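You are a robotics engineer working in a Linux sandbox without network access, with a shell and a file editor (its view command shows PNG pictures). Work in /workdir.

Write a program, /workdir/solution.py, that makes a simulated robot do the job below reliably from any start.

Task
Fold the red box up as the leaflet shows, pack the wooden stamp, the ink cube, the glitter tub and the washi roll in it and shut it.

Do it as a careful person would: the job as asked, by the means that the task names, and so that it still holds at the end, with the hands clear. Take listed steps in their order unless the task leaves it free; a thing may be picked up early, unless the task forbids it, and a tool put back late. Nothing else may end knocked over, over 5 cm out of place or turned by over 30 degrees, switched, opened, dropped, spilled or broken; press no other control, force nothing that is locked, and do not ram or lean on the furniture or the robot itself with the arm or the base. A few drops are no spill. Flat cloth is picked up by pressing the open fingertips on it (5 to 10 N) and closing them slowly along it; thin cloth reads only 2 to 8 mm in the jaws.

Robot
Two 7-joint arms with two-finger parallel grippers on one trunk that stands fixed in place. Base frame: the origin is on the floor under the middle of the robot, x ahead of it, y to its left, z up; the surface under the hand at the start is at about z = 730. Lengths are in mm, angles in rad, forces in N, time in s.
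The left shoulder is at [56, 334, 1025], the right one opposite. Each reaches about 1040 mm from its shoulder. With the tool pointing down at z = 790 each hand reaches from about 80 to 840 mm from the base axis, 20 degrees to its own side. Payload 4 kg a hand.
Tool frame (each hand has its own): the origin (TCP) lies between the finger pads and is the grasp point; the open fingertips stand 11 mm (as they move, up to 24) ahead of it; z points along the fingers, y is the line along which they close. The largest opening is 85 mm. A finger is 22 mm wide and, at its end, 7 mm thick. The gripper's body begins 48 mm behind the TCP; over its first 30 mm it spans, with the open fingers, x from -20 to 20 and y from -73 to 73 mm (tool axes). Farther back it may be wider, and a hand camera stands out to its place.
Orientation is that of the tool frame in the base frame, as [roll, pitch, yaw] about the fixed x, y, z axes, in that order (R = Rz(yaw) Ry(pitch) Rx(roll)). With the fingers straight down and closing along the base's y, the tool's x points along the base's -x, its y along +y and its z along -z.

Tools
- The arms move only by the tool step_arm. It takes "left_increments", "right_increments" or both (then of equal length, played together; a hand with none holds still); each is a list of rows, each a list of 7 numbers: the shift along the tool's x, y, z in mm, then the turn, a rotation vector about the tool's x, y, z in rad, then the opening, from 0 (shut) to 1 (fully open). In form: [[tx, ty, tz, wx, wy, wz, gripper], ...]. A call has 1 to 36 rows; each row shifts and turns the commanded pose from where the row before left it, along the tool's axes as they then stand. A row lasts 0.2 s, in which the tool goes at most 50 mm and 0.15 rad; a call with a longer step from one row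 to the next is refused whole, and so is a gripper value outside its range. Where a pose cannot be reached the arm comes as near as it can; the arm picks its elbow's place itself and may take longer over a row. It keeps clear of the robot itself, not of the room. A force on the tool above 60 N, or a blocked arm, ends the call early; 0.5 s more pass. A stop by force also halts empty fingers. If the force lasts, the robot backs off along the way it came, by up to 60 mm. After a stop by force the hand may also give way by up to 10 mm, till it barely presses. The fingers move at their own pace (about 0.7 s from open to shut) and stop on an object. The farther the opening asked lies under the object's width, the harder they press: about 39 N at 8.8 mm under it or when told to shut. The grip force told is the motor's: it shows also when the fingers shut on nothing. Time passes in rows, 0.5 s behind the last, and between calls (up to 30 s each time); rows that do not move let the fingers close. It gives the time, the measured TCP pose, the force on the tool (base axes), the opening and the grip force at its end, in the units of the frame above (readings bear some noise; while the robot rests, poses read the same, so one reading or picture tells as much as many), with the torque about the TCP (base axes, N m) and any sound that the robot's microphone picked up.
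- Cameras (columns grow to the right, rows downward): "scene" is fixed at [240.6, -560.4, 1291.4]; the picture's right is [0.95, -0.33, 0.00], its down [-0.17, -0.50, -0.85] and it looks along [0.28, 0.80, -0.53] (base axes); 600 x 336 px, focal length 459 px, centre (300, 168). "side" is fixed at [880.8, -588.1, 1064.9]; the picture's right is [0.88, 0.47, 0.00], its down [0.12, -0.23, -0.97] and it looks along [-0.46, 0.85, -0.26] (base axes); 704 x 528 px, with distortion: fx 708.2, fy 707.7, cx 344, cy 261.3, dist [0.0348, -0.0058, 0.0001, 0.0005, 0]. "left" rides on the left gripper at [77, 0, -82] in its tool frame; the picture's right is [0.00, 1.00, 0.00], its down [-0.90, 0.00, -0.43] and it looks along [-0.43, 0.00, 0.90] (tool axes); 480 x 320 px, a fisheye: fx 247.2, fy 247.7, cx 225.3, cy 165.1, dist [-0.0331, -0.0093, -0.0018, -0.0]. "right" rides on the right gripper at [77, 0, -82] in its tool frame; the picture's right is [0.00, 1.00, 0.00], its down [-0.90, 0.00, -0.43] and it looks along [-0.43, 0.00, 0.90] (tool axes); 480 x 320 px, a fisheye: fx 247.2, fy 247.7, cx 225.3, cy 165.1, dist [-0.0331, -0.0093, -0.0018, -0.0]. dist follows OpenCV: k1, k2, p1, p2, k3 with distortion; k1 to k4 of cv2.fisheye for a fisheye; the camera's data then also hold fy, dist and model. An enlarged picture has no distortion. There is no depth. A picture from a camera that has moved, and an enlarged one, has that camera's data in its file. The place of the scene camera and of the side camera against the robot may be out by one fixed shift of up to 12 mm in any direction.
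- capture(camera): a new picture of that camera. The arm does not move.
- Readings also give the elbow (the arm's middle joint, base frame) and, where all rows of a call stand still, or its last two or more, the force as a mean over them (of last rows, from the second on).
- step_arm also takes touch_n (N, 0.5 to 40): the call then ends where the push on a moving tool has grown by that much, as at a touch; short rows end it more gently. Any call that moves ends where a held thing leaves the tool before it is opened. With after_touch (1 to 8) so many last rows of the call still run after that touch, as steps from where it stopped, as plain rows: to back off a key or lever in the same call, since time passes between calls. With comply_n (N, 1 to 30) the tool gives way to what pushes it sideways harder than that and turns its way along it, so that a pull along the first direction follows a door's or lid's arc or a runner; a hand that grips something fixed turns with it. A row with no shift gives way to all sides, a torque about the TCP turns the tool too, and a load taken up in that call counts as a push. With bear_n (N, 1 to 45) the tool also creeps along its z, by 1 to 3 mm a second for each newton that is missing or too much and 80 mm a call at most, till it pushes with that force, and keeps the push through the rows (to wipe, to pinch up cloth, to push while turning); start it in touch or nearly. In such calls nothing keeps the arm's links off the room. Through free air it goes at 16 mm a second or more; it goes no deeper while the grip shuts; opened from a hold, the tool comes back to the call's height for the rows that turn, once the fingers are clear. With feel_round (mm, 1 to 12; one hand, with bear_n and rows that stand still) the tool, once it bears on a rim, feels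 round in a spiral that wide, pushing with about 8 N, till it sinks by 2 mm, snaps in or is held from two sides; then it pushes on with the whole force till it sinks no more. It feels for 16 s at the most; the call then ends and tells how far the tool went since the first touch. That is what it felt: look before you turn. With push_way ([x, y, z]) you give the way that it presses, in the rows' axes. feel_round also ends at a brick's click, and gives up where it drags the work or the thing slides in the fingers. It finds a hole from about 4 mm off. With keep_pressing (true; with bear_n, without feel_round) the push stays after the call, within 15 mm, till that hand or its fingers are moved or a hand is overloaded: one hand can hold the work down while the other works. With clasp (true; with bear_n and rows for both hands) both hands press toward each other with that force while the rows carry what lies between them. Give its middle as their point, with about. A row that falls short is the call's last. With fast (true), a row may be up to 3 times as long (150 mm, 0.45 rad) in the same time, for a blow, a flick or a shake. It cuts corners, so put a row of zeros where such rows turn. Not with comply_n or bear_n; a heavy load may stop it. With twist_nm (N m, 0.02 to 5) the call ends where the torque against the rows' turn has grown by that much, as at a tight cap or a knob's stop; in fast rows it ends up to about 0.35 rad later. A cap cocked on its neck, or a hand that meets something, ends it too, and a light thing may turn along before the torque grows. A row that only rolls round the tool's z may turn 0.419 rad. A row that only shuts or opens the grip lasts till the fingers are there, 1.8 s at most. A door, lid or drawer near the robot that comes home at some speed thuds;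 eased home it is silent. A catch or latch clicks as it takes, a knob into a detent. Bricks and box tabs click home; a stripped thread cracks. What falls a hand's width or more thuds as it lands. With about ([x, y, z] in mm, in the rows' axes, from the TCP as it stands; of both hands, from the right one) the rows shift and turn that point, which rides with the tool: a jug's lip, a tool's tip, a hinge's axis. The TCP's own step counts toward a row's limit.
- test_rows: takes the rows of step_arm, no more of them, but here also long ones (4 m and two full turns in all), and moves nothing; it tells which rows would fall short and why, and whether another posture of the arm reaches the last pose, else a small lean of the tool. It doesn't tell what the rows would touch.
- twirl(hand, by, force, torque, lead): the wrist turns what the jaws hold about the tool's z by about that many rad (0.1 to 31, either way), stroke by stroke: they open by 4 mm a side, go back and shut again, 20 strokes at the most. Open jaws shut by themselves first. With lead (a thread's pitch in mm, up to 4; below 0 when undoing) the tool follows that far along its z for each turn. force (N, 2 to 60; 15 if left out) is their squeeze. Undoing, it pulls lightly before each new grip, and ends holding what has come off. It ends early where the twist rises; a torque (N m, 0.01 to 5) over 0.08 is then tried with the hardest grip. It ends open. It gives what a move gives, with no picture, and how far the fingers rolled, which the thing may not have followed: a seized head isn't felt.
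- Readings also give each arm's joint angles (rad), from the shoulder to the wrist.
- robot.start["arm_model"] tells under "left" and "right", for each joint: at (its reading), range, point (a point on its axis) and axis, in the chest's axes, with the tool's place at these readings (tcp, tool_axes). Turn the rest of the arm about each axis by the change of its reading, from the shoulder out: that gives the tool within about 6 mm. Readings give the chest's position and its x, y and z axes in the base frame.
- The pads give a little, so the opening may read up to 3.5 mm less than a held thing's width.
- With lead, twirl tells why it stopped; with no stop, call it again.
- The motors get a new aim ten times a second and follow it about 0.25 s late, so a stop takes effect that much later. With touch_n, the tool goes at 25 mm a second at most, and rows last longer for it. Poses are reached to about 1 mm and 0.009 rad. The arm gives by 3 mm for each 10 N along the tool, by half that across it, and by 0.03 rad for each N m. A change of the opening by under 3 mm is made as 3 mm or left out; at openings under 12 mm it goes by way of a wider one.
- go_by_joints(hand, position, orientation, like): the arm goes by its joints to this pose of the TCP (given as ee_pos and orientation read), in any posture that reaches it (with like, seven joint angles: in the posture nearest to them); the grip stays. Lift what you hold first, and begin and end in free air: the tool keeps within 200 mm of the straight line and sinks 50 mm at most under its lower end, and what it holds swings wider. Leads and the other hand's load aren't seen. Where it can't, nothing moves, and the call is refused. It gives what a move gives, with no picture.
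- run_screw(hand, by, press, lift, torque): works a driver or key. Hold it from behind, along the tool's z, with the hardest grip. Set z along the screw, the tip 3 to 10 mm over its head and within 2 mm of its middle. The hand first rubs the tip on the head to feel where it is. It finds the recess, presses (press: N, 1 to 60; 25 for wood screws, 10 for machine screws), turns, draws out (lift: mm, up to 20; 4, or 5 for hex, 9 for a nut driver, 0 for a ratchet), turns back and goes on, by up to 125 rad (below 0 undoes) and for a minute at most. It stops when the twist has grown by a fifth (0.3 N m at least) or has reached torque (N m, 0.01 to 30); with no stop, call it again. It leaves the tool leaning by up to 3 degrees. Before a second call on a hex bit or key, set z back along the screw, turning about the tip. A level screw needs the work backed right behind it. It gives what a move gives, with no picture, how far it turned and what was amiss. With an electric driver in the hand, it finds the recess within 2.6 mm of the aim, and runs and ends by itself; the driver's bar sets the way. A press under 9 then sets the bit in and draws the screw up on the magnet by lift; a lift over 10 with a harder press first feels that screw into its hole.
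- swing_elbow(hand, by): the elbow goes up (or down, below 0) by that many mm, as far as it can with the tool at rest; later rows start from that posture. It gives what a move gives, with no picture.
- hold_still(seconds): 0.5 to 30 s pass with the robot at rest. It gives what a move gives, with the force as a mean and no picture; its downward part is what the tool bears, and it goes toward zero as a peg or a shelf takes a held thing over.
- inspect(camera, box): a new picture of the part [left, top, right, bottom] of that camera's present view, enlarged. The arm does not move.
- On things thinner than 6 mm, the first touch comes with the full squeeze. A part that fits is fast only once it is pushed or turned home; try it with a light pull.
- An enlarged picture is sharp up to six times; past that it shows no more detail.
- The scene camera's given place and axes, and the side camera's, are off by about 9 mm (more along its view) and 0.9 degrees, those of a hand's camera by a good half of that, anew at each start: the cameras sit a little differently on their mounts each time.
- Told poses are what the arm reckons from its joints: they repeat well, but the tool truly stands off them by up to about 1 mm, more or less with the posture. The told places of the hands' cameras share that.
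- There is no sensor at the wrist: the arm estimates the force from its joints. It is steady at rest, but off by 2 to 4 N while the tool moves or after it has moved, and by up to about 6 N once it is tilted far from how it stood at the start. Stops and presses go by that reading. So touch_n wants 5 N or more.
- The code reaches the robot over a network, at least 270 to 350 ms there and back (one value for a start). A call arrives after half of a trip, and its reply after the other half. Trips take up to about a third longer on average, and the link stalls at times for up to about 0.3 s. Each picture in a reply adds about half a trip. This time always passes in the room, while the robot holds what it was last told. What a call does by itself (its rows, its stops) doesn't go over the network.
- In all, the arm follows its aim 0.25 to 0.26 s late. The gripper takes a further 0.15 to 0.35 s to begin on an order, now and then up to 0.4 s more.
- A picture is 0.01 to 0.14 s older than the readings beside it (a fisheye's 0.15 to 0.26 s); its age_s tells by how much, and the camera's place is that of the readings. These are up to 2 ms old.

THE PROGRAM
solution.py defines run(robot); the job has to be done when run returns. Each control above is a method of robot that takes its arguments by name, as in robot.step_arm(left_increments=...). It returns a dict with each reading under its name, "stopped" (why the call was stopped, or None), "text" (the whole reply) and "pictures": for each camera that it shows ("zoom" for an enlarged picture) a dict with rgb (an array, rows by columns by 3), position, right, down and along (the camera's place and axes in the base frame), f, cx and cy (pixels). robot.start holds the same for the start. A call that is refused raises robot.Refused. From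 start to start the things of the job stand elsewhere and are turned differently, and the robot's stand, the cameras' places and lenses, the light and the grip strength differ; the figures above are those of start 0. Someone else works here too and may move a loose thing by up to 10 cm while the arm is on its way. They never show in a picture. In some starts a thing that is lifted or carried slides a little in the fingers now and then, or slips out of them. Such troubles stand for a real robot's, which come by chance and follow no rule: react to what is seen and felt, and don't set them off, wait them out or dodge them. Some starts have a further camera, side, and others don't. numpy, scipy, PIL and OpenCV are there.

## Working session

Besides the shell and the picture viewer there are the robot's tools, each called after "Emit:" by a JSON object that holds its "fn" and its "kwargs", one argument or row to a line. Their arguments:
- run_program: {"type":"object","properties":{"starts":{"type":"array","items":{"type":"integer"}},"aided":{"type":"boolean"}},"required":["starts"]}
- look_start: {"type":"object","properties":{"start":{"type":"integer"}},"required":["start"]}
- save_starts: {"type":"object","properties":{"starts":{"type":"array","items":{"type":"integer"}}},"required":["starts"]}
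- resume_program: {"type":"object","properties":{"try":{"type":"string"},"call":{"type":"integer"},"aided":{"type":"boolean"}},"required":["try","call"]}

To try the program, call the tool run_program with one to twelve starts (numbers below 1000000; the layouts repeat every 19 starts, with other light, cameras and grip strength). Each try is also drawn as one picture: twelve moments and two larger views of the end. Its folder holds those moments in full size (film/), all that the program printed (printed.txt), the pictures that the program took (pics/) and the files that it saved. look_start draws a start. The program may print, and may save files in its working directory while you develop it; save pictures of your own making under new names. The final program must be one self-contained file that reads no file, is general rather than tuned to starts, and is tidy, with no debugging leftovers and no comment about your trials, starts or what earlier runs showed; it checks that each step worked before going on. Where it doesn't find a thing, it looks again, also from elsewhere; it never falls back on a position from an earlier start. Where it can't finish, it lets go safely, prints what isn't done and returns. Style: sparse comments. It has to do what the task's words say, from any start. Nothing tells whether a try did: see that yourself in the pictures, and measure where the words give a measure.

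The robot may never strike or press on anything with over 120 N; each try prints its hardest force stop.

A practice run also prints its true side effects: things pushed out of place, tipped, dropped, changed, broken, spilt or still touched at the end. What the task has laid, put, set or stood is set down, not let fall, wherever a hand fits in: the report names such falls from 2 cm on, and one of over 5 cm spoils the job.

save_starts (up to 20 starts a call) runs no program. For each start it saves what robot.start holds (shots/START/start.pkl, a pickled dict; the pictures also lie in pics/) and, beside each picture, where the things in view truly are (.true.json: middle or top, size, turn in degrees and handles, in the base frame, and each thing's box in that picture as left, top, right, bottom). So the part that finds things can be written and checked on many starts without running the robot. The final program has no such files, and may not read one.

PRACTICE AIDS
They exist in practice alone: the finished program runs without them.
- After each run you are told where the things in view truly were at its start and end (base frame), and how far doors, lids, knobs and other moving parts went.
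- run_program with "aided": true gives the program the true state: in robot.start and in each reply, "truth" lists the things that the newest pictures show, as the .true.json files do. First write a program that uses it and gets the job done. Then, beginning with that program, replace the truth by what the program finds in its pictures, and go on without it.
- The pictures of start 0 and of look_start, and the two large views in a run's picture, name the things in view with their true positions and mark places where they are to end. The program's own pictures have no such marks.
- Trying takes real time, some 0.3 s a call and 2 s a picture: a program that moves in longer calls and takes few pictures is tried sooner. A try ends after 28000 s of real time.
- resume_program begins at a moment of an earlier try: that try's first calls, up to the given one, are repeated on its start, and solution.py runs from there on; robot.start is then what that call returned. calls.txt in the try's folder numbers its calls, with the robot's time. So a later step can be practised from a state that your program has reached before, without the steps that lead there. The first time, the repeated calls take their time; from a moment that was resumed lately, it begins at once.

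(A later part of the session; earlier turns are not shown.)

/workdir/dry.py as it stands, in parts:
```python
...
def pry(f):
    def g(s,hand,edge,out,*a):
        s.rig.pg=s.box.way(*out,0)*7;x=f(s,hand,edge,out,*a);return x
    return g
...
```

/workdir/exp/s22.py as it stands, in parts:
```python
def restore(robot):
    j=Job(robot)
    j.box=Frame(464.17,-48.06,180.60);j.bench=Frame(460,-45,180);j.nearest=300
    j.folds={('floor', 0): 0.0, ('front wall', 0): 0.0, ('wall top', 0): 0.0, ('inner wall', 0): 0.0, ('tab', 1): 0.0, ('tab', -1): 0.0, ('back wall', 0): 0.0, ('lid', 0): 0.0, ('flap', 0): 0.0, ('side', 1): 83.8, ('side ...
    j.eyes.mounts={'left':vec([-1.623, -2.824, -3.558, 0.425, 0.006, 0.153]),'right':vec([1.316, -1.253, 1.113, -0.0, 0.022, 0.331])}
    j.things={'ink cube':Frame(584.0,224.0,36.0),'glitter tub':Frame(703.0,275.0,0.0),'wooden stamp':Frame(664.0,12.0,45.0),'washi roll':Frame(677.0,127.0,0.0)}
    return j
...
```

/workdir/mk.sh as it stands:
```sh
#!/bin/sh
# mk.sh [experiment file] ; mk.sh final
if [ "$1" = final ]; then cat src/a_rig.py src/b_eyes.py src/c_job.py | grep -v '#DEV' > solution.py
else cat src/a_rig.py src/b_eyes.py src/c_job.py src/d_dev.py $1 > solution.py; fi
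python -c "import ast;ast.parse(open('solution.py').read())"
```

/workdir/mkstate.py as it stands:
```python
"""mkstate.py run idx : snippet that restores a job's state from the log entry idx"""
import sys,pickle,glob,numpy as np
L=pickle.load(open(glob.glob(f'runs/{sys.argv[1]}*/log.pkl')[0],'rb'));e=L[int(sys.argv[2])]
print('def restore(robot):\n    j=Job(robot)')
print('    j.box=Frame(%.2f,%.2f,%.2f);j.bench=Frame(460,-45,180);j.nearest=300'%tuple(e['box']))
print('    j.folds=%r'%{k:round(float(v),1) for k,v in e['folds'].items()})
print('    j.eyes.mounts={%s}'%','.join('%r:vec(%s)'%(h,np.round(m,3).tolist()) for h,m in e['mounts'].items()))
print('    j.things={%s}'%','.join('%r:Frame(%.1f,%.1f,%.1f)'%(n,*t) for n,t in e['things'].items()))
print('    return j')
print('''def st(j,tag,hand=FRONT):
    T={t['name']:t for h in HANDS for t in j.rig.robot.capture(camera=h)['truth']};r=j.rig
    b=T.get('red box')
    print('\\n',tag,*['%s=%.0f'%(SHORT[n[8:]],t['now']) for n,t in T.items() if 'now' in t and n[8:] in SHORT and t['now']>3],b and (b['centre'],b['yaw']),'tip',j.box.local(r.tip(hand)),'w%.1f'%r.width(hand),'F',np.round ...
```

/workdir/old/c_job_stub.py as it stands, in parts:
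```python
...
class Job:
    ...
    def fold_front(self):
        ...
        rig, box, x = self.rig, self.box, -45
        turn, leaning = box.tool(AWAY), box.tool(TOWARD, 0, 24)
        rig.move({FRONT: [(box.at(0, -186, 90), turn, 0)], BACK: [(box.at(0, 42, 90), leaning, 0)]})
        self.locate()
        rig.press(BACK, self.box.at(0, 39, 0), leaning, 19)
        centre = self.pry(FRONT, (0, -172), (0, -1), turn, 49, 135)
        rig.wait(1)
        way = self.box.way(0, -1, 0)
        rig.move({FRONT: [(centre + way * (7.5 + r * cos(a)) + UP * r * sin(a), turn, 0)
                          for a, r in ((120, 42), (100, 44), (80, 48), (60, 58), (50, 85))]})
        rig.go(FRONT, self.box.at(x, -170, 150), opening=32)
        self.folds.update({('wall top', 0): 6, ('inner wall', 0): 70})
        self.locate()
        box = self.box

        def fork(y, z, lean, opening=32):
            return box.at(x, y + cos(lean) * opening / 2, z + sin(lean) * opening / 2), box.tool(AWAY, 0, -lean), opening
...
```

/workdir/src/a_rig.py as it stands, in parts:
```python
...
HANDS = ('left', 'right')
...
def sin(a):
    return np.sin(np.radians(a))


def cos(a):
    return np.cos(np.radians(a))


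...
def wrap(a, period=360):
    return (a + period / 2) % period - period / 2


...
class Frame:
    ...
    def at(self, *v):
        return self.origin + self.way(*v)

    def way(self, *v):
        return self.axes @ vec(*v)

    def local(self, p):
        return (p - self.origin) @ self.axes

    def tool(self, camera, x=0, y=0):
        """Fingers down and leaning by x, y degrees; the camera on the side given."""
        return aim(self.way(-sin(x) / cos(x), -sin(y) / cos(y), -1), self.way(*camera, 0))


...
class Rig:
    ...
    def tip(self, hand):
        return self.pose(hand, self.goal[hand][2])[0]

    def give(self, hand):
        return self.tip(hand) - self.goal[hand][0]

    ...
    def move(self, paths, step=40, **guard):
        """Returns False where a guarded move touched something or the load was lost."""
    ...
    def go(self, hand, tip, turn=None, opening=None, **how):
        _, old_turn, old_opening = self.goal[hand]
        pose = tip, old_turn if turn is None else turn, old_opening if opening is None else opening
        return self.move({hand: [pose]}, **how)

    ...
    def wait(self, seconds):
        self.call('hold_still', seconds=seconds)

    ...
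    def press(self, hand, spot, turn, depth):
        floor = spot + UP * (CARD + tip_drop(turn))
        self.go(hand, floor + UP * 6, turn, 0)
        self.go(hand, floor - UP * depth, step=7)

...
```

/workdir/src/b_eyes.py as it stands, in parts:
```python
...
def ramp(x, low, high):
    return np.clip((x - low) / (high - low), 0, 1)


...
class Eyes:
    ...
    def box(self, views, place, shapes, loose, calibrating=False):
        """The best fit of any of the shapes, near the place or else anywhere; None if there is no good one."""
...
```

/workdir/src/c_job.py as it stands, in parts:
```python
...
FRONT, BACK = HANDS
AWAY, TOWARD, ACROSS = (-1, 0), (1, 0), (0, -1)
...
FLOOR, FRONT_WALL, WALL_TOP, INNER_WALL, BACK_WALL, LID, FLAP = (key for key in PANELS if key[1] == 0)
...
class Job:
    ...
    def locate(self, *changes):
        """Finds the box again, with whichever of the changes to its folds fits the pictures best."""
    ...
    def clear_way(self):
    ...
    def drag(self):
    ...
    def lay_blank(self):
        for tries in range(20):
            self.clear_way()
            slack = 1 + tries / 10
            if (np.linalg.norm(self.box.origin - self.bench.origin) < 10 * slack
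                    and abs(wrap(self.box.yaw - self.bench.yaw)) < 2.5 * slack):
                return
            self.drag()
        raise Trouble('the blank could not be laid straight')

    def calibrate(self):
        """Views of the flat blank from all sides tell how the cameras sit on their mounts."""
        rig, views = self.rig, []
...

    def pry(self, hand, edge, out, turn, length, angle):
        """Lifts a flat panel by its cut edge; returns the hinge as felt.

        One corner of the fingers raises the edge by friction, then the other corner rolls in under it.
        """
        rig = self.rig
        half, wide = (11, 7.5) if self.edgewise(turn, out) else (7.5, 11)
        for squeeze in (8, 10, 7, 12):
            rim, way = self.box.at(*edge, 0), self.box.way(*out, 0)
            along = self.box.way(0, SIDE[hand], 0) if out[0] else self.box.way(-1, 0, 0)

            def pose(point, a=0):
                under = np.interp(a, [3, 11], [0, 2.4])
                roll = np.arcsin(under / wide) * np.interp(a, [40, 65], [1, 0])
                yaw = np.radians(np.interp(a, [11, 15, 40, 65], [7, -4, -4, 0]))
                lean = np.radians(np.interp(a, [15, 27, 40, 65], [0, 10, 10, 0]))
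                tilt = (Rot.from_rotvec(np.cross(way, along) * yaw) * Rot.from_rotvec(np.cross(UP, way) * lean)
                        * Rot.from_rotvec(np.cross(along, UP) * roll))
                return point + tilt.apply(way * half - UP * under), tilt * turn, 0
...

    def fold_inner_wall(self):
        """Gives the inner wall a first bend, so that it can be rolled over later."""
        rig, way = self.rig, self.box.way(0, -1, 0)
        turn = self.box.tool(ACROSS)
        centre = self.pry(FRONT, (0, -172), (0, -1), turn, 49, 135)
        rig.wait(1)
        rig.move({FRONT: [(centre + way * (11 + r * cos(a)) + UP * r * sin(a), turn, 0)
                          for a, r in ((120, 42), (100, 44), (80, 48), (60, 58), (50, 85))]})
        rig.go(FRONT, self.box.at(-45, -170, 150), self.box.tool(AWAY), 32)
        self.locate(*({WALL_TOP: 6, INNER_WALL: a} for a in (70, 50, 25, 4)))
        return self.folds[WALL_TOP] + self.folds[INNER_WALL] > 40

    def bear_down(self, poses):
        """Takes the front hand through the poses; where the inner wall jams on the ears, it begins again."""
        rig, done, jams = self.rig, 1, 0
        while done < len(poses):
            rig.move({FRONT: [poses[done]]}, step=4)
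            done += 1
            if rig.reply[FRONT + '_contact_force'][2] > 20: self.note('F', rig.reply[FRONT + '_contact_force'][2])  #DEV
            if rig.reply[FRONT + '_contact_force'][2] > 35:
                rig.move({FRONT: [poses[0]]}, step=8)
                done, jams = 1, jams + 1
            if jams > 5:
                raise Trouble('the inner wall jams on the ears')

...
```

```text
truly, parts that move: red box lid flap turns from 90 (shut) to 0 (open) degrees: -0 at the start, -0 to -0 on the way, 0 at the end; red box lid turns from 90 (shut) to 0 (open) degrees: 0.1 at the start, -0.1 to 0.1 on the way, -0.1 at the end; red box right lid wing turns from 90 (shut) to 0 (open) degrees: 0 at the start, 0 to 0.1 on the way, 0.1 at the end; red box left lid wing turns from 90 (shut) to 0 (open) degrees: 0 at the start, 0 to 0.1 on the way, 0.1 at the end; red box right front ear turns from 90 (shut) to 0 (open) degrees: -0 at the start, -27.9 to 148.2 on the way, 87.7 at the end; red box back wall turns from 90 (shut) to 0 (open) degrees: -0.1 at the start, -0.1 to 0.1 on the way, 0 at the end; red box right back ear turns from 90 (shut) to 0 (open) degrees: -0 at the start, -27.9 to 152.1 on the way, 90.3 at the end; red box inner wall turns from 90 (shut) to 0 (open) degrees: 0 at the start, 0 to 64.6 on the way, 37.5 at the end

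== find_all t=0 <5 box(360,111,338) sup0.97/959> 
== prepare t=39 | park ink cube left [513,-111,730] [660,50,730] | gripped ink l 74.3 0.0 34 33.9 23.2 | down 33.9 [0,-1,8] | park wooden stamp right [590,-2,730] [660,-310,730] | gripped woo r 8.0 0.0 36 35.8 20.3 | down 35.8 [1,0,8] | drag l 272.0 -90.0 [351,-126,298] <15 box(362,-115,302)> | drag r 272.0 -110.0 [346,-92,262] <19 box(363,-104,267)> | drag r 272.0 -90.0 [360,-62,227] <23 box(357,-86,235)> | drag r 272.0 90.0 [435,-50,193] <27 box(410,-67,204)> | drag l -147.0 90.0 [460,-45,180] <31 box(453,-41,181)> <39 sup0.98/1666> 
== fold_sides t=335 | pry -3.7 7.9 S+=87 FE+=-13 BE+=-13 <45 S+~86 FE+~-13 BE+~-12 box(462,-43,180)> | pry -1.7 9.5 S-=86 BE-=-12 FE-=-12 <49 S-~87 FE-~-10 BE-~-10> 
== fold_ears t=416 S+=82 BE+=91 <55 BE+~92> S-=82 BE-=89 <57 BE-~91> FE+=88 <63 FE+~89> FE-=87 <65 FE-~88> 
== fold_front t=526 | pry 0.2 11.0 IW=11 <69 WT~10 IW~74 sup0.62/114> | F 24.2 | F 29.1 | pinch 18.9 [-46,-65,24] 0 | F 26.5 | lock 18.2 0 | F 26.2 | lock 18.2 0 | F 26.7 | lock 18.9 0 IW=38 WT=65 FW=52 S+=88 S-=87 <71 FW~91> 
== fold_back t=661 Stopped: it found no way there; nothing moved. Not done: folding the back wall; folding the lid's wings and flap; packing the four things; shutting the lid

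end t=670

start 34: the program ran to its end; ended at 947 s after 387 calls; force stops 0; side effects: none; picture: runs/054_start34/film.png
truly, at the start (base frame, mm): red box middle [435.0, 199.0, 731.0], turned -176.0 degrees; wooden stamp middle [641.0, 85.0, 740.0], turned -121.0 degrees; red box inside top [435.0, 197.0, 733.0], turned -176.0 degrees; ink cube middle [635.0, 160.0, 739.0], turned 44.0 degrees; glitter tub middle [504.0, 353.0, 744.0], turned -161.0 degrees; washi roll middle [591.0, 356.0, 740.0], turned 162.0 degrees; red box right front ear middle [323.0, 289.0, 732.0], turned to -0.0 degrees (shut 90.0, open 0.0); red box wall top middle [426.0, 322.0, 731.0], turned to 0.0 degrees (shut 90.0, open 0.0); red box inner wall middle [424.0, 349.0, 731.0], turned to 0.0 degrees (shut 90.0, open 0.0); red box front wall middle [428.0, 294.0, 731.0], turned to -0.0 degrees (shut 90.0, open 0.0); red box right lid wing middle [354.0, 3.0, 731.0], turned to 0.0 degrees (shut 90.0, open 0.0); red box right side middle [329.0, 191.0, 731.0], turned to -0.0 degrees (shut 90.0, open 0.0); red box lid middle [448.0, 13.0, 731.0], turned to 0.0 degrees (shut 90.0, open 0.0); red box right back ear middle [337.0, 96.0, 731.0], turned to 0.0 degrees (shut 90.0, open 0.0); red box back wall middle [442.0, 103.0, 731.0], turned to 0.0 degrees (shut 90.0, open 0.0); red box lid flap middle [454.0, -73.0, 731.0], turned to 0.0 degrees (shut 90.0, open 0.0)
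truly, at the end (base frame, mm): red box middle [481.0, -57.0, 731.0], turned 178.0 degrees; wooden stamp middle [447.0, -85.0, 743.0], turned -91.0 degrees; red box inside top [481.0, -58.0, 733.0], turned 178.0 degrees; ink cube middle [512.0, -89.0, 742.0], turned 88.0 degrees; glitter tub middle [448.0, -28.0, 744.0], turned -122.0 degrees; washi roll middle [513.0, -29.0, 743.0], turned -156.0 degrees; red box wall top middle [483.0, 12.0, 779.0], turned to 92.0 degrees (shut 90.0, open 0.0); red box left back ear middle [533.0, -127.0, 756.0], turned to 89.4 degrees (shut 90.0, open 0.0); red box back wall middle [479.0, -129.0, 756.0], turned to 87.4 degrees (shut 90.0, open 0.0); red box front wall middle [483.0, 15.0, 756.0], turned to 89.4 degrees (shut 90.0, open 0.0); red box inner wall middle [483.0, 8.0, 756.0], turned to 87.1 degrees (shut 90.0, open 0.0); red box lid flap middle [483.0, 4.0, 758.0], turned to 86.1 degrees (shut 90.0, open 0.0); red box right front ear middle [431.0, 13.0, 756.0], turned to 89.6 degrees (shut 90.0, open 0.0); red box left front ear middle [535.0, 10.0, 756.0], turned to 89.6 degrees (shut 90.0, open 0.0); red box lid middle [481.0, -64.0, 778.0], turned to 93.5 degrees (shut 90.0, open 0.0); red box right back ear middle [424.0, -123.0, 756.0], turned to 89.4 degrees (shut 90.0, open 0.0)
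truly, parts that move: red box right front ear turns from 90 (shut) to 0 (open) degrees: -0 at the start, -26.1 to 148.1 on the way, 89.6 at the end; red box wall top turns from 90 (shut) to 0 (open) degrees: 0 at the start, -0.1 to 93.8 on the way, 92 at the end; red box inner wall turns from 90 (shut) to 0 (open) degrees: 0 at the start, 0 to 128.1 on the way, 87.1 at the end; red box front wall turns from 90 (shut) to 0 (open) degrees: -0 at the start, -0 to 90.6 on the way, 89.4 at the end; red box right lid wing turns from 90 (shut) to 0 (open) degrees: 0 at the start, 0 to 153.4 on the way, 91.3 at the end; red box right side turns from 90 (shut) to 0 (open) degrees: -0 at the start, -0 to 145.5 on the way, 89.7 at the end; red box lid turns from 90 (shut) to 0 (open) degrees: 0 at the start, 0 to 93.5 on the way, 93.5 at the end; red box right back ear turns from 90 (shut) to 0 (open) degrees: 0 at the start, -26.1 to 153.2 on the way, 89.4 at the end

== find_all t=0 <5 box(434,199,184) sup0.93/1149> 
== prepare t=38 | park glitter tub left [505,354,730] [615,275,730] | gripped gli l 45 0.0 40 39.1 18.7 | down 39.1 [0,0,8] | drag l -147.0 90.0 [460,-45,180] <12 box(461,-53,177)> <20 sup0.96/1712> 
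== fold_sides t=186 | pry -5.7 7.6 S+=86 FE+=-12 BE+=-12 <26 S+~88 FE+~-9 BE+~-9 box(469,-55,177)> | pry -1.4 9.4 S-=87 BE-=-13 FE-=-13 <30 S-~89 FE-~-9 BE-~-11> 
== fold_ears t=270 S+=82 BE+=91 <36 BE+~91> S-=81 BE-=90 <38 BE-~91> FE+=88 <44 FE+~89> FE-=88 <46 FE-~87> 
== fold_front t=382 | pry -0.5 10.6 IW=70 <50 WT~21 IW~53> | pinch 9.1 [-46,-67,25] 0 !heard: click, click / stopped in row 7 (left hand): the held thing left the tool; the comm | lock 9.5 2 WT=91 IW=88 FW=89 S+=90 S-=90 <52 FW~87> 
== fold_back t=487 <58 BW~43 floor~43> 
== fold_lid t=540 BW=41 <60 sup0.74/114> | pry 0.8 6.8 W+=92 <62 W+~95 box(480,-55,178)> | pry -0.4 8.9 W-=93 <66 W-~95 sup0.62/113> | pry 1.0 10.5 flap=76 <70 flap~74> <72 sup0.71/163> <74 sup0.73/157> 
== pack t=678 | gripped woo l 83.2 0.0 46 46.0 22.0 | down 46.0 [1,0,8] | gripped ink l 61.8 0.0 34 33.8 22.1 | down 33.8 [0,0,8] | gripped gli l 45 0.0 40 39.5 18.6 !stopped in row 13 (left hand): the force on the tool changed by as much as was asked; the  | down 39.5 [0,0,9] | gripped was l 45 0.0 42 40.3 13.6 | down 40.3 [0,0,8] 
== shut_lid t=840 flap=92 L=83 BW=86 <106 BW~88 flap~90 L~82> flap=86 L=94 <108 BW~95 L~83 flap~72> The box is folded, packed and shut.

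end t=947
```

```bash
cd /workdir; awk '$2>360 && $2<385' runs/054_start22/calls.txt | tr '\n' ';'; python mkstate.py 054_start22 50 > exp/s22.py; sed -i 's/^    j.folds=.*/&;j.folds.update({k:0 for k in (WALL_TOP,INNER_WALL)})/' exp/s22.py; cp exp/s22.py exp/m3.py; cat >> exp/m3.py <<'E'
def run(robot):
    j=restore(robot);rig=j.rig
    for h in HANDS: rig.goal[h]=rig.pose(h,0)
    rig.press(BACK, j.box.at(0, 39, 0), j.box.tool(TOWARD, 0, 24), 19)
    _move=rig.move
    def mv(paths,step=40,**g):
        P=paths.get(FRONT,[])
        if len(P)<8: return _move(paths,step,**g)
        for k in range(0,len(P),3):
            _move({FRONT:P[k:k+3]},step)
            T={t['name']:t for h in HANDS for t in robot.capture(camera=h)['truth']}
            print('\n',[T.get('red box '+n,{}).get('now') for n in('front wall','wall top','inner wall')],j.box.local(rig.tip(FRONT))[1:],(rig.give(FRONT)@j.box.axes)[1:],end='')
        return True
    rig.move=mv
    j.fold_inner_wall()
E
./mk.sh exp/m3.py
```

```text
124 360.5 s step_arm;125 361.7 s step_arm;126 363.2 s step_arm;127 363.5 s capture;128 364.1 s capture;129 365.7 s step_arm;130 367.3 s step_arm;131 371.0 s step_arm;132 373.0 s step_arm;133 376.1 s step_arm;134 380.5 s step_arm;135 382.4 s hold_still;
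```

Emit:
{"fn": "resume_program", "kwargs": {
  "try": "054_start22",
  "call": 128,
  "aided": true
}}

```text
start 22: the program ran to its end; ended at 406 s after 39 calls; force stops 0; side effects: kitbox is still touched; picture: runs/055_start22/film.png
truly, at the start (base frame, mm): red box middle [402.0, 80.0, 732.0], turned -170.0 degrees; wooden stamp middle [661.0, 13.0, 740.0], turned -54.0 degrees; red box inside top [403.0, 78.0, 733.0], turned -170.0 degrees; ink cube middle [583.0, 225.0, 739.0], turned 127.0 degrees; glitter tub middle [700.0, 273.0, 741.0], turned -66.0 degrees; washi roll middle [671.0, 126.0, 740.0], turned 137.0 degrees; red box left front ear middle [490.0, 194.0, 732.0], turned to -0.0 degrees (shut 90.0, open 0.0); red box inner wall middle [377.0, 228.0, 732.0], turned to 0.0 degrees (shut 90.0, open 0.0); red box wall top middle [381.0, 201.0, 732.0], turned to 0.0 degrees (shut 90.0, open 0.0); red box front wall middle [386.0, 174.0, 732.0], turned to -0.0 degrees (shut 90.0, open 0.0); red box left side middle [507.0, 98.0, 732.0], turned to -0.0 degrees (shut 90.0, open 0.0); red box lid middle [434.0, -103.0, 731.0], turned to 0.1 degrees (shut 90.0, open 0.0); red box lid flap middle [449.0, -188.0, 731.0], turned to -0.0 degrees (shut 90.0, open 0.0); red box left lid wing middle [529.0, -90.0, 731.0], turned to 0.0 degrees (shut 90.0, open 0.0); red box right lid wing middle [341.0, -123.0, 731.0], turned to 0.0 degrees (shut 90.0, open 0.0); red box back wall middle [419.0, -14.0, 732.0], turned to -0.1 degrees (shut 90.0, open 0.0)
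truly, at the end (base frame, mm): red box middle [467.0, -48.0, 731.0], turned -179.0 degrees; wooden stamp middle [650.0, -39.0, 740.0], turned -48.0 degrees; red box inside top [467.0, -49.0, 733.0], turned -179.0 degrees; ink cube middle [583.0, 225.0, 739.0], turned 127.0 degrees; glitter tub middle [700.0, 273.0, 741.0], turned -66.0 degrees; washi roll middle [671.0, 126.0, 740.0], turned 137.0 degrees; red box back wall middle [469.0, -143.0, 731.0], turned to 0.0 degrees (shut 90.0, open 0.0); red box right back ear middle [411.0, -117.0, 758.0], turned to 90.5 degrees (shut 90.0, open 0.0); red box left back ear middle [526.0, -114.0, 758.0], turned to 89.9 degrees (shut 90.0, open 0.0); red box right side middle [383.0, -49.0, 756.0], turned to 83.6 degrees (shut 90.0, open 0.0); red box left side middle [551.0, -46.0, 756.0], turned to 83.6 degrees (shut 90.0, open 0.0); red box right front ear middle [410.0, 20.0, 759.0], turned to 89.0 degrees (shut 90.0, open 0.0); red box left front ear middle [520.0, 23.0, 759.0], turned to 88.2 degrees (shut 90.0, open 0.0); red box lid middle [471.0, -234.0, 732.0], turned to -0.0 degrees (shut 90.0, open 0.0); red box front wall middle [465.0, 48.0, 732.0], turned to 1.1 degrees (shut 90.0, open 0.0); red box inner wall middle [464.0, 80.0, 762.0], turned to 15.1 degrees (shut 90.0, open 0.0)
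truly, parts that move: red box left front ear turns from 90 (shut) to 0 (open) degrees: -0 at the start, -27.9 to 148.4 on the way, 88.2 at the end; red box inner wall turns from 90 (shut) to 0 (open) degrees: 0 at the start, 0 to 31.3 on the way, 15.1 at the end; red box wall top turns from 90 (shut) to 0 (open) degrees: 0 at the start, -0.1 to 111.8 on the way, 61.8 at the end; red box front wall turns from 90 (shut) to 0 (open) degrees: -0 at the start, -0 to 12.4 on the way, 1.1 at the end; red box left side turns from 90 (shut) to 0 (open) degrees: -0 at the start, -0 to 146.5 on the way, 83.6 at the end; red box lid turns from 90 (shut) to 0 (open) degrees: 0.1 at the start, -0 to 0.1 on the way, -0 at the end; red box lid flap turns from 90 (shut) to 0 (open) degrees: -0 at the start, -0 to -0 on the way, 0 at the end; red box left lid wing turns from 90 (shut) to 0 (open) degrees: 0 at the start, 0 to 0 on the way, 0 at the end

 [0.3, 0.6, 0.5] [-183.8    1.9] [-8.9 -1.3]
 [1.6, 1.2, 1.0] [-183.     4.8] [-8.8 -1.7]
 [3.0, 2.9, 2.5] [-182.8    9.7] [-9.6 -1.3]
 [3.1, 5.4, 5.0] [-181.8   12.8] [-10.5  -1.3]| pry 0.2 10.5 
 [-0.0, 15.3, 18.7] [-175.2   25.9] [-11.2   0.9]
 [11.5, 23.0, 27.5] [-156.8   35.7] [-2.7  1. ]
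 [12.4, 36.0, 31.0] [-143.7   39.8] [-2.   0.1]
 [11.3, 52.3, 31.3] [-132.2   40.3] [-3.6  0.1]
 [9.4, 83.4, 28.6] [-118.8   36.8] [-2.9  0.5]
 [5.7, 110.9, 27.3] [-107.9   28.7] [-2.7  0.2]BE+=90 BE-=90 S+=84 S-=84 FE+=89 FE-=88 IW=15 <1 WT~11 IW~75 box(466,-47,181) sup0.56/124>
```

```bash
cd /workdir && python - <<'E'
p='src/c_job.py';s=open(p).read()
def rep(a,b):
    global s
    assert s.count(a)==1,a
    s=s.replace(a,b)
rep("""        turn = self.box.tool(ACROSS)
        centre = self.pry(FRONT""","""        turn = self.box.tool(AWAY)
        centre = self.pry(FRONT""")
rep("centre + way * (11 + r * cos(a))","centre + way * (7.5 + r * cos(a))")
rep("rig.go(FRONT, self.box.at(-45, -170, 150), self.box.tool(AWAY), 32)","rig.go(FRONT, self.box.at(-45, -170, 150), opening=32)")
rep("""            self.clear_way()
            slack = 1 + tries / 10
            if (np.linalg.norm(self.box.origin - self.bench.origin) < 10 * slack
                    and abs(wrap(self.box.yaw - self.bench.yaw)) < 2.5 * slack):
                return
            self.drag()
""","""            slack = 1 + tries / 10
            if (np.linalg.norm(self.box.origin - self.bench.origin) < 12 * slack
                    and abs(wrap(self.box.yaw - 180)) < 2.5 * slack):
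                self.bench = self.box
            self.clear_way()
            if self.bench is self.box:
                return
            self.drag()
""")
open(p,'w').write(s)
E
./mk.sh exp/m3.py; for f in runs/04*/printed.txt runs/050*/printed.txt; do grep -h -o "fold_front t=[0-9]* .*IW=[0-9]*" $f | sed 's/<[^>]*>//g; s/pinch.*//' | cut -c17-100; done
```

```text
 | pry -3.2 10.8 IW=6 WT=6 FW=2 IW=72 IW=126 WT=8 FW=5 box(508,-34,181) Lfe=90 WT=11
 | pry -2.4 10.5 IW=6 WT=6 FW=3 FW=1 IW=70 IW=124 WT=11 FW=5 Lfe=90 IW=111 FW=90 Rs=
 | pry -3.6 10.4 IW=7 WT=7 IW=73 IW=127 FW=5 Lfe=90 WT=17 IW=115 FW=90 Ls=84 Rs=84 R
 | pry -2.5 10.6 IW=6 WT=7 FW=3 FW=1 IW=71 IW=125 WT=9 FW=5 Lfe=90 IW=110 FW=90 Ls=8
 | pry -2.2 10.8 IW=7 WT=7 FW=2 IW=72 IW=127 FW=6 Lfe=91 WT=10 IW=114 FW=91 Ls=83 Rs
 | pry -3.2 11.5 IW=7 WT=7 IW=74 IW=127 FW=6 Lfe=90 WT=10 IW=114 FW=90 Ls=83 Rs=83 |
 | pry -3.5 10.9 IW=8 WT=8 IW=72 IW=127 FW=6 Lfe=90 IW=112 FW=91 Ls=82 Rs=82 | 
 | pry -1.6 10.5 IW=6 WT=6 FW=3 FW=1 IW=72 IW=126 WT=10 FW=6 Lfe=91 WT=15 IW=111 FW=
 | pry -3.3 10.9 IW=72  | 
 | pry -2.1 10.9 IW=72  | 
 | pry -3.2 11.2 IW=72
 | pry -2.5 -1.0 | pry -3.8 -0.5  | pry -3.2 10.0 IW=73  | 
 | pry -3.4 -1.2 | pry -3.9 -0.7 | pry -3.4 9.9 IW=71  | 
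 | pry -3.2 11.0 IW=71  | 
 | pry -3.5 11.0 IW=72  | 
```

Emit:
{"fn": "resume_program", "kwargs": {
  "try": "054_start22",
  "call": 128,
  "aided": true
}}

```text
start 22: the program ran to its end; ended at 439 s after 78 calls; force stops 0; side effects: kitbox is still touched; picture: runs/056_start22/film.png
truly, at the start (base frame, mm): red box middle [402.0, 80.0, 732.0], turned -170.0 degrees; wooden stamp middle [661.0, 13.0, 740.0], turned -54.0 degrees; red box inside top [403.0, 78.0, 733.0], turned -170.0 degrees; ink cube middle [583.0, 225.0, 739.0], turned 127.0 degrees; glitter tub middle [700.0, 273.0, 741.0], turned -66.0 degrees; washi roll middle [671.0, 126.0, 740.0], turned 137.0 degrees; red box left front ear middle [490.0, 194.0, 732.0], turned to -0.0 degrees (shut 90.0, open 0.0); red box inner wall middle [377.0, 228.0, 732.0], turned to 0.0 degrees (shut 90.0, open 0.0); red box wall top middle [381.0, 201.0, 732.0], turned to 0.0 degrees (shut 90.0, open 0.0); red box front wall middle [386.0, 174.0, 732.0], turned to -0.0 degrees (shut 90.0, open 0.0); red box left side middle [507.0, 98.0, 732.0], turned to -0.0 degrees (shut 90.0, open 0.0); red box lid middle [434.0, -103.0, 731.0], turned to 0.1 degrees (shut 90.0, open 0.0); red box lid flap middle [449.0, -188.0, 731.0], turned to -0.0 degrees (shut 90.0, open 0.0); red box left lid wing middle [529.0, -90.0, 731.0], turned to 0.0 degrees (shut 90.0, open 0.0); red box right lid wing middle [341.0, -123.0, 731.0], turned to 0.0 degrees (shut 90.0, open 0.0); red box back wall middle [419.0, -14.0, 732.0], turned to -0.1 degrees (shut 90.0, open 0.0)
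truly, at the end (base frame, mm): red box middle [466.0, -48.0, 731.0], turned -179.0 degrees; wooden stamp middle [650.0, -39.0, 740.0], turned -48.0 degrees; red box inside top [466.0, -50.0, 733.0], turned -179.0 degrees; ink cube middle [583.0, 225.0, 739.0], turned 127.0 degrees; glitter tub middle [700.0, 273.0, 741.0], turned -66.0 degrees; washi roll middle [671.0, 126.0, 740.0], turned 137.0 degrees; red box back wall middle [467.0, -144.0, 731.0], turned to 0.1 degrees (shut 90.0, open 0.0); red box left back ear middle [524.0, -116.0, 758.0], turned to 89.9 degrees (shut 90.0, open 0.0); red box right back ear middle [410.0, -117.0, 758.0], turned to 90.5 degrees (shut 90.0, open 0.0); red box left side middle [550.0, -47.0, 755.0], turned to 83.6 degrees (shut 90.0, open 0.0); red box right side middle [382.0, -49.0, 755.0], turned to 83.6 degrees (shut 90.0, open 0.0); red box right front ear middle [410.0, 20.0, 759.0], turned to 89.0 degrees (shut 90.0, open 0.0); red box left front ear middle [520.0, 22.0, 759.0], turned to 88.2 degrees (shut 90.0, open 0.0); red box lid middle [469.0, -234.0, 732.0], turned to -0.1 degrees (shut 90.0, open 0.0); red box front wall middle [464.0, 48.0, 732.0], turned to 1.1 degrees (shut 90.0, open 0.0); red box inner wall middle [464.0, 83.0, 756.0], turned to 74.2 degrees (shut 90.0, open 0.0)
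truly, parts that move: red box left front ear turns from 90 (shut) to 0 (open) degrees: -0 at the start, -0 to 88.2 on the way, 88.2 at the end; red box inner wall turns from 90 (shut) to 0 (open) degrees: 0 at the start, -0.1 to 132.1 on the way, 74.2 at the end; red box wall top turns from 90 (shut) to 0 (open) degrees: 0 at the start, -0.4 to 14.6 on the way, 3.1 at the end; red box front wall turns from 90 (shut) to 0 (open) degrees: -0 at the start, -0.1 to 2.9 on the way, 1.1 at the end; red box left side turns from 90 (shut) to 0 (open) degrees: -0 at the start, -0 to 83.6 on the way, 83.6 at the end; red box lid turns from 90 (shut) to 0 (open) degrees: 0.1 at the start, -0.1 to 0.1 on the way, -0.1 at the end; red box lid flap turns from 90 (shut) to 0 (open) degrees: -0 at the start, -0 to -0 on the way, -0 at the end; red box left lid wing turns from 90 (shut) to 0 (open) degrees: 0 at the start, 0 to 0 on the way, 0 at the end

 [0.4, 0.9, 0.8] [-176.9    2.1] [-8.9 -1.1]
 [0.2, -0.4, -0.1] [-166.8    6.1] [ 0.6 -0.2]
 [0.2, -0.4, -0.1] [-165.1   11.2] [1.1 0.2]
 [0.2, -0.4, -0.1] [-164.1   15.3] [0.3 0.8]| pry -3.3 -0.3 BE-=90 BE+=90 S-=84 S+=84 FE+=89 FE-=88 <1 box(465,-47,180)> 
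 [0.3, 0.6, 0.6] [-176.2    1.6] [-11.2  -1.4]
 [0.0, -0.2, 0.2] [-164.2    6. ] [0.2 0. ]
 [0.0, -0.2, 0.2] [-162.2   11.5] [1.  1.1]
 [0.0, -0.2, 0.2] [-160.7   14.5] [0.8 0.8]| pry -4.2 -0.8 
 [0.4, 0.7, 0.6] [-176.8    1.8] [-8.2 -1.5]
 [0.7, 2.6, 2.5] [-176.7    4.9] [-8.7 -1.7]
 [2.8, 4.1, 3.7] [-175.9   11. ] [-9.1 -0.3]
 [2.6, 6.1, 5.8] [-174.9   13.6] [-10.   -1.3]| pry -3.6 10.0 
 [-0.0, 14.6, 21.8] [-167.8   27.1] [-10.3   1. ]
 [-0.1, 10.8, 54.5] [-151.1   39.7] [-3.9  4. ]
 [-0.0, 10.5, 76.2] [-136.    43.6] [-1.4  2.9]
 [-0.0, 11.2, 94.6] [-121.2   42.6] [-0.1  1.5]
 [1.9, 10.9, 112.7] [-108.    38.2] [0.2 1.1]
 [2.9, 10.6, 132.1] [-96.9  30.3] [0.3 1. ]IW=74 <5 WT~23 IW~54 sup0.74/140>
```

```bash
cd /workdir && python - <<'E'
p='src/c_job.py';s=open(p).read()
def rep(a,b):
    global s
    assert s.count(a)==1,a
    s=s.replace(a,b)
rep("""        turn = self.box.tool(AWAY)
        centre = self.pry(FRONT, (0, -172), (0, -1), turn, 49, 135)""","""        turn = self.box.tool(ACROSS)
        centre = self.pry(FRONT, (0, -172), (0, -1), turn, 49, 135, follow=66)""")
rep("centre + way * (7.5 + r * cos(a))","centre + way * (11 + r * cos(a))")
rep("rig.go(FRONT, self.box.at(-45, -170, 150), opening=32)","rig.go(FRONT, self.box.at(-45, -170, 150), self.box.tool(AWAY), 32)")
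rep("def pry(self, hand, edge, out, turn, length, angle):","def pry(self, hand, edge, out, turn, length, angle, follow=40):")
rep("""then the other corner rolls in under it.
""","""then the other corner rolls in under it.
        Up to the angle to follow, the fingers lean so as to keep pushing the edge toward its hinge.
""")
rep("""                roll = np.arcsin(under / wide) * np.interp(a, [40, 65], [1, 0])
                yaw = np.radians(np.interp(a, [11, 15, 40, 65], [7, -4, -4, 0]))
                lean = np.radians(np.interp(a, [15, 27, 40, 65], [0, 10, 10, 0]))
""","""                fade = np.radians(ramp(a, follow + 25, follow))
                roll = fade * np.degrees(np.arcsin(under / wide))
                yaw = fade * np.interp(a, [11, 15], [7, -4])
                lean = fade * np.interp(a, [15, 27, 40, follow], [0, 10, 15 if follow > 40 else 10, follow - 30])
""")
open(p,'w').write(s)
E
sed -i 's/def g(s,hand,edge,out,\*a):/def g(s,hand,edge,out,*a,**k):/; s/x=f(s,hand,edge,out,\*a);/x=f(s,hand,edge,out,*a,**k);/' dry.py; ./mk.sh; python dry.py "[0,9]" 0 fold_front | grep fold_front; sed -i 's/range(0,len(P),3)/range(0,len(P),2 if len(P)>12 else 6)/; s/P\[k:k+3\]/P[k:k+(2 if len(P)>12 else 6)]/' exp/m3.py; ./mk.sh exp/m3.py
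```

```text
  fold_front: hand (12, 'llink3', 'rlink3') arms 58 y -519..436 xmax 634 lim 0.23 q6 0.01 q4 1.30 err 0.0 t 434The box is folded, packed and shut.
  fold_front: hand (12, 'llink3', 'rlink3') arms 58 y -518..444 xmax 611 lim 0.17 q6 0.01 q4 1.38 err 0.0 t 495The box is folded, packed and shut.
```

Emit:
{"fn": "resume_program", "kwargs": {
  "try": "054_start22",
  "call": 128,
  "aided": true
}}

```text
start 22: the program ran to its end; ended at 409 s after 42 calls; force stops 0; side effects: kitbox is still touched; picture: runs/057_start22/film.png
truly, at the start (base frame, mm): red box middle [402.0, 80.0, 732.0], turned -170.0 degrees; wooden stamp middle [661.0, 13.0, 740.0], turned -54.0 degrees; red box inside top [403.0, 78.0, 733.0], turned -170.0 degrees; ink cube middle [583.0, 225.0, 739.0], turned 127.0 degrees; glitter tub middle [700.0, 273.0, 741.0], turned -66.0 degrees; washi roll middle [671.0, 126.0, 740.0], turned 137.0 degrees; red box left front ear middle [490.0, 194.0, 732.0], turned to -0.0 degrees (shut 90.0, open 0.0); red box inner wall middle [377.0, 228.0, 732.0], turned to 0.0 degrees (shut 90.0, open 0.0); red box wall top middle [381.0, 201.0, 732.0], turned to 0.0 degrees (shut 90.0, open 0.0); red box front wall middle [386.0, 174.0, 732.0], turned to -0.0 degrees (shut 90.0, open 0.0); red box left side middle [507.0, 98.0, 732.0], turned to -0.0 degrees (shut 90.0, open 0.0); red box lid middle [434.0, -103.0, 731.0], turned to 0.1 degrees (shut 90.0, open 0.0); red box lid flap middle [449.0, -188.0, 731.0], turned to -0.0 degrees (shut 90.0, open 0.0); red box left lid wing middle [529.0, -90.0, 731.0], turned to 0.0 degrees (shut 90.0, open 0.0); red box right lid wing middle [341.0, -123.0, 731.0], turned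 to 0.0 degrees (shut 90.0, open 0.0); red box back wall middle [419.0, -14.0, 732.0], turned to -0.1 degrees (shut 90.0, open 0.0)
truly, at the end (base frame, mm): red box middle [467.0, -48.0, 731.0], turned -179.0 degrees; wooden stamp middle [650.0, -39.0, 740.0], turned -48.0 degrees; red box inside top [467.0, -50.0, 733.0], turned -179.0 degrees; ink cube middle [583.0, 225.0, 739.0], turned 127.0 degrees; glitter tub middle [700.0, 273.0, 741.0], turned -66.0 degrees; washi roll middle [671.0, 126.0, 740.0], turned 137.0 degrees; red box back wall middle [469.0, -144.0, 731.0], turned to 0.0 degrees (shut 90.0, open 0.0); red box left back ear middle [524.0, -115.0, 757.0], turned to 89.9 degrees (shut 90.0, open 0.0); red box right back ear middle [413.0, -117.0, 757.0], turned to 90.5 degrees (shut 90.0, open 0.0); red box left side middle [550.0, -46.0, 756.0], turned to 87.5 degrees (shut 90.0, open 0.0); red box right side middle [384.0, -50.0, 756.0], turned to 87.3 degrees (shut 90.0, open 0.0); red box right front ear middle [412.0, 20.0, 757.0], turned to 89.0 degrees (shut 90.0, open 0.0); red box left front ear middle [519.0, 22.0, 757.0], turned to 88.2 degrees (shut 90.0, open 0.0); red box lid middle [470.0, -234.0, 732.0], turned to -0.0 degrees (shut 90.0, open 0.0); red box inner wall middle [465.0, 70.0, 776.0], turned to 12.0 degrees (shut 90.0, open 0.0); red box front wall middle [465.0, 47.0, 739.0], turned to 17.3 degrees (shut 90.0, open 0.0)
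truly, parts that move: red box left front ear turns from 90 (shut) to 0 (open) degrees: -0 at the start, -0 to 94.4 on the way, 88.2 at the end; red box inner wall turns from 90 (shut) to 0 (open) degrees: 0 at the start, 0 to 27.8 on the way, 12 at the end; red box wall top turns from 90 (shut) to 0 (open) degrees: 0 at the start, -0.1 to 113.6 on the way, 63 at the end; red box front wall turns from 90 (shut) to 0 (open) degrees: -0 at the start, -0 to 38.6 on the way, 17.3 at the end; red box left side turns from 90 (shut) to 0 (open) degrees: -0 at the start, -0 to 87.8 on the way, 87.5 at the end; red box lid turns from 90 (shut) to 0 (open) degrees: 0.1 at the start, 0 to 0.1 on the way, -0 at the end; red box lid flap turns from 90 (shut) to 0 (open) degrees: -0 at the start, -0 to -0 on the way, -0 at the end; red box left lid wing turns from 90 (shut) to 0 (open) degrees: 0 at the start, 0 to 0 on the way, 0 at the end

 [1.8, 1.2, 0.9] [-183.     5.1] [-9.  -1.3]
 [2.9, 5.7, 5.4] [-181.7   13.2] [-10.7  -0.9]| pry -0.1 10.7 
 [-0.0, 13.9, 14.3] [-177.3   21.2] [-11.1   0.5]
 [13.2, 12.1, 21.0] [-159.7   25.7] [-0.3 -0.3]
 [19.7, 10.3, 18.7] [-150.9   30.4] [0.2 0.7]
 [27.8, 9.6, 17.8] [-143.9   34.5] [-0.2  0.3]
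 [38.5, 10.4, 19.1] [-138.    40.8] [-1.3  1.9]
 [33.9, 26.4, 27.8] [-128.3   42.5] [-0.1  2.3]
 [32.4, 32.2, 26.0] [-127.3   41.9] [-7.6  3.9]
 [29.7, 96.3, 19.7] [-122.2   38.9] [-10.3   4.8]
 [28.2, 113.0, 10.8] [-113.4   33.5] [-8.4  5. ]BE-=90 BE+=90 S-=88 S+=87 FE+=89 FE-=88 FW=17 IW=12 <1 WT~6 IW~70 box(466,-47,181)>
```

```bash
cd /workdir && python - <<'E'
p='src/c_job.py';s=open(p).read()
def rep(a,b):
    global s
    assert s.count(a)==1,a
    s=s.replace(a,b)
rep("turn, 49, 135, follow=66)","turn, 49, 135, follow=True)")
rep("angle, follow=40):","angle, follow=False):")
rep("Up to the angle to follow, the fingers lean so as to keep pushing the edge toward its hinge.","To follow the edge, the fingers lean over it and keep pushing it toward its hinge.")
rep("""                fade = np.radians(ramp(a, follow + 25, follow))
""","""                fade = np.radians(ramp(a - 25 * follow, 65, 40))
""")
rep("fade * np.interp(a, [15, 27, 40, follow], [0, 10, 15 if follow > 40 else 10, follow - 30])","fade * (-33 * ramp(a, 22, 62) if follow else 10 * ramp(a, 15, 27))")
open(p,'w').write(s)
E
./mk.sh; python dry.py "[0,9]" 0 fold_front | grep fold_front; ./mk.sh exp/m3.py
```

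```text
  fold_front: hand (12, 'llink3', 'rlink3') arms 58 y -519..406 xmax 634 lim 0.42 q6 0.07 q4 1.30 err 0.0 t 434The box is folded, packed and shut.
  fold_front: hand (12, 'llink3', 'rlink3') arms 58 y -518..404 xmax 611 lim 0.37 q6 0.02 q4 1.38 err 0.0 t 494The box is folded, packed and shut.
```

Emit:
{"fn": "resume_program", "kwargs": {
  "try": "054_start22",
  "call": 128,
  "aided": true
}}

```text
start 22: the program ran to its end; ended at 409 s after 42 calls; force stops 0; side effects: kitbox is still touched; picture: runs/058_start22/film.png
truly, at the start (base frame, mm): red box middle [402.0, 80.0, 732.0], turned -170.0 degrees; wooden stamp middle [661.0, 13.0, 740.0], turned -54.0 degrees; red box inside top [403.0, 78.0, 733.0], turned -170.0 degrees; ink cube middle [583.0, 225.0, 739.0], turned 127.0 degrees; glitter tub middle [700.0, 273.0, 741.0], turned -66.0 degrees; washi roll middle [671.0, 126.0, 740.0], turned 137.0 degrees; red box left front ear middle [490.0, 194.0, 732.0], turned to -0.0 degrees (shut 90.0, open 0.0); red box inner wall middle [377.0, 228.0, 732.0], turned to 0.0 degrees (shut 90.0, open 0.0); red box wall top middle [381.0, 201.0, 732.0], turned to 0.0 degrees (shut 90.0, open 0.0); red box front wall middle [386.0, 174.0, 732.0], turned to -0.0 degrees (shut 90.0, open 0.0); red box left side middle [507.0, 98.0, 732.0], turned to -0.0 degrees (shut 90.0, open 0.0); red box lid middle [434.0, -103.0, 731.0], turned to 0.1 degrees (shut 90.0, open 0.0); red box lid flap middle [449.0, -188.0, 731.0], turned to -0.0 degrees (shut 90.0, open 0.0); red box left lid wing middle [529.0, -90.0, 731.0], turned to 0.0 degrees (shut 90.0, open 0.0); red box right lid wing middle [341.0, -123.0, 731.0], turned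 to 0.0 degrees (shut 90.0, open 0.0); red box back wall middle [419.0, -14.0, 732.0], turned to -0.1 degrees (shut 90.0, open 0.0)
truly, at the end (base frame, mm): red box middle [467.0, -47.0, 731.0], turned -179.0 degrees; wooden stamp middle [650.0, -39.0, 740.0], turned -48.0 degrees; red box inside top [467.0, -49.0, 733.0], turned -179.0 degrees; ink cube middle [583.0, 225.0, 739.0], turned 127.0 degrees; glitter tub middle [700.0, 273.0, 741.0], turned -66.0 degrees; washi roll middle [671.0, 126.0, 740.0], turned 137.0 degrees; red box back wall middle [469.0, -143.0, 731.0], turned to 0.0 degrees (shut 90.0, open 0.0); red box right back ear middle [411.0, -117.0, 758.0], turned to 90.5 degrees (shut 90.0, open 0.0); red box left back ear middle [526.0, -114.0, 758.0], turned to 89.9 degrees (shut 90.0, open 0.0); red box right side middle [382.0, -49.0, 756.0], turned to 83.6 degrees (shut 90.0, open 0.0); red box left side middle [551.0, -45.0, 756.0], turned to 83.6 degrees (shut 90.0, open 0.0); red box right front ear middle [410.0, 20.0, 759.0], turned to 89.0 degrees (shut 90.0, open 0.0); red box left front ear middle [520.0, 23.0, 759.0], turned to 88.2 degrees (shut 90.0, open 0.0); red box lid middle [471.0, -234.0, 732.0], turned to -0.0 degrees (shut 90.0, open 0.0); red box front wall middle [464.0, 48.0, 732.0], turned to 1.1 degrees (shut 90.0, open 0.0); red box inner wall middle [464.0, 83.0, 757.0], turned to 72.0 degrees (shut 90.0, open 0.0)
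truly, parts that move: red box left front ear turns from 90 (shut) to 0 (open) degrees: -0 at the start, -0 to 88.2 on the way, 88.2 at the end; red box inner wall turns from 90 (shut) to 0 (open) degrees: 0 at the start, 0 to 128.4 on the way, 72 at the end; red box wall top turns from 90 (shut) to 0 (open) degrees: 0 at the start, -0.1 to 19.2 on the way, 7.2 at the end; red box front wall turns from 90 (shut) to 0 (open) degrees: -0 at the start, -0.1 to 8.2 on the way, 1.1 at the end; red box left side turns from 90 (shut) to 0 (open) degrees: -0 at the start, -0 to 83.6 on the way, 83.6 at the end; red box lid turns from 90 (shut) to 0 (open) degrees: 0.1 at the start, 0 to 0.1 on the way, -0 at the end; red box lid flap turns from 90 (shut) to 0 (open) degrees: -0 at the start, -0 to -0 on the way, -0 at the end; red box left lid wing turns from 90 (shut) to 0 (open) degrees: 0 at the start, 0 to 0 on the way, 0 at the end

 [1.6, 1.3, 1.1] [-183.1    5.3] [-9.1 -1.2]
 [3.0, 5.6, 5.2] [-182.   15.] [-10.5  -0.9]| pry 0.0 10.5 
 [0.3, 13.3, 13.2] [-178.1   25.1] [-10.7  -0.4]
 [-0.0, 19.2, 21.7] [-171.6   36.6] [-10.3   2.4]
 [-0.1, 18.3, 36.0] [-163.    45.6] [-9.5  4.2]
 [-0.0, 16.5, 65.6] [-147.1   45.2] [-1.2  2.2]
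 [5.7, 16.8, 69.8] [-137.1   42.9] [0.2 1.3]
 [7.0, 17.9, 81.6] [-129.    40.7] [-0.7  0.5]
 [7.9, 17.9, 96.9] [-121.    38.3] [-1.2  0.3]
 [8.0, 17.7, 112.6] [-112.6   34.8] [-0.7  0.7]
 [4.0, 17.1, 127.8] [-105.    29.3] [0.  0.8]BE+=90 BE-=90 S+=84 S-=84 FE+=89 FE-=88 IW=72 <1 WT~25 IW~54 box(466,-46,181) sup0.74/141>
```

```bash
cd /workdir && python - <<'E'
p='src/c_job.py';s=open(p).read()
def rep(a,b):
    global s
    assert s.count(a)==1,a
    s=s.replace(a,b)
rep("-33 * ramp(a, 22, 62)","-38 * ramp(a, 20, 60)")
a=s.index("    def fold_inner_wall");b=s.index("    def bear_down")
s=s[:a]+'''    def fold_inner_wall(self):
        """Gives the inner wall a first bend. A push along it makes its own crease yield, not the wall top's."""
        rig, box = self.rig, self.box
        hinge = self.pry(FRONT, (0, -172), (0, -1), box.tool(ACROSS), 49, 135, follow=True)
        self.bend(hinge)  #DEV
    def bend(self, hinge):  #DEV
        rig, box = self.rig, self.box  #DEV

        def around(a, r, out=0, lean=0):
            return hinge + box.way(0, -r * cos(a) - out, r * sin(a)), box.tool(ACROSS, 0, lean), 0
        retreat = [around(a, r, 11) for a, r in ((120, 42), (100, 44), (80, 48), (60, 58), (60, 75))]
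        rig.move({FRONT: retreat + [around(76, 65)]})
        self.peek()  #DEV
        rig.move({FRONT: [around(a, 42 - (a - 76) / 15, 0, 0.6 * (a - 76)) for a in range(76, 133, 7)]}, step=4)
        rig.wait(1)
        self.peek()  #DEV
        rig.move({FRONT: [around(a, 42 - (a - 76) / 15, 0, 0.6 * (a - 76)) for a in range(125, 82, -7)]
                  + [around(83, 75)]}, step=6)
        rig.go(FRONT, box.at(-45, -170, 150), box.tool(AWAY), 32)
        self.locate(*({WALL_TOP: 6, INNER_WALL: a} for a in (70, 50, 25, 4)))
        return self.folds[WALL_TOP] + self.folds[INNER_WALL] > 40

'''+s[b:]
s=s.replace("        self.bend(hinge)  #DEV","        return self.bend(hinge)  #DEV")
open(p,'w').write(s)
E
./mk.sh; python dry.py "[0,9]" 0 fold_front | grep fold_front; cp exp/s22.py exp/m4.py; cat >> exp/m4.py <<'E'
def run(robot):
    j=restore(robot);rig=j.rig
    for h in HANDS: rig.goal[h]=rig.pose(h,0)
    _move=rig.move
    def mv(paths,step=40,**g):
        P=paths.get(FRONT,[])
        if len(P)<6: return _move(paths,step,**g)
        for k in range(0,len(P),2):
            _move({FRONT:P[k:k+2]},step)
            T={t['name']:t for h in HANDS for t in robot.capture(camera=h)['truth']}
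            print('\n',[T.get('red box '+n,{}).get('now') for n in('front wall','wall top','inner wall')],j.box.local(rig.tip(FRONT))[1:],(rig.give(FRONT)@j.box.axes)[1:],end='')
        return True
    rig.move=mv
    j.bend(j.box.at(0,-123,0))
E
./mk.sh exp/m4.py
```

```text
  fold_front: hand (-6, 'rwrist', 'lforearm') arms -12 y -519..406 xmax 634 lim 0.42 q6 0.07 q4 1.07 err 0.0 t 444The box is folded, packed and shut.
  fold_front: hand (-6, 'rwrist', 'lforearm') arms -12 y -518..404 xmax 611 lim 0.37 q6 0.02 q4 1.16 err 0.0 t 505The box is folded, packed and shut.
```

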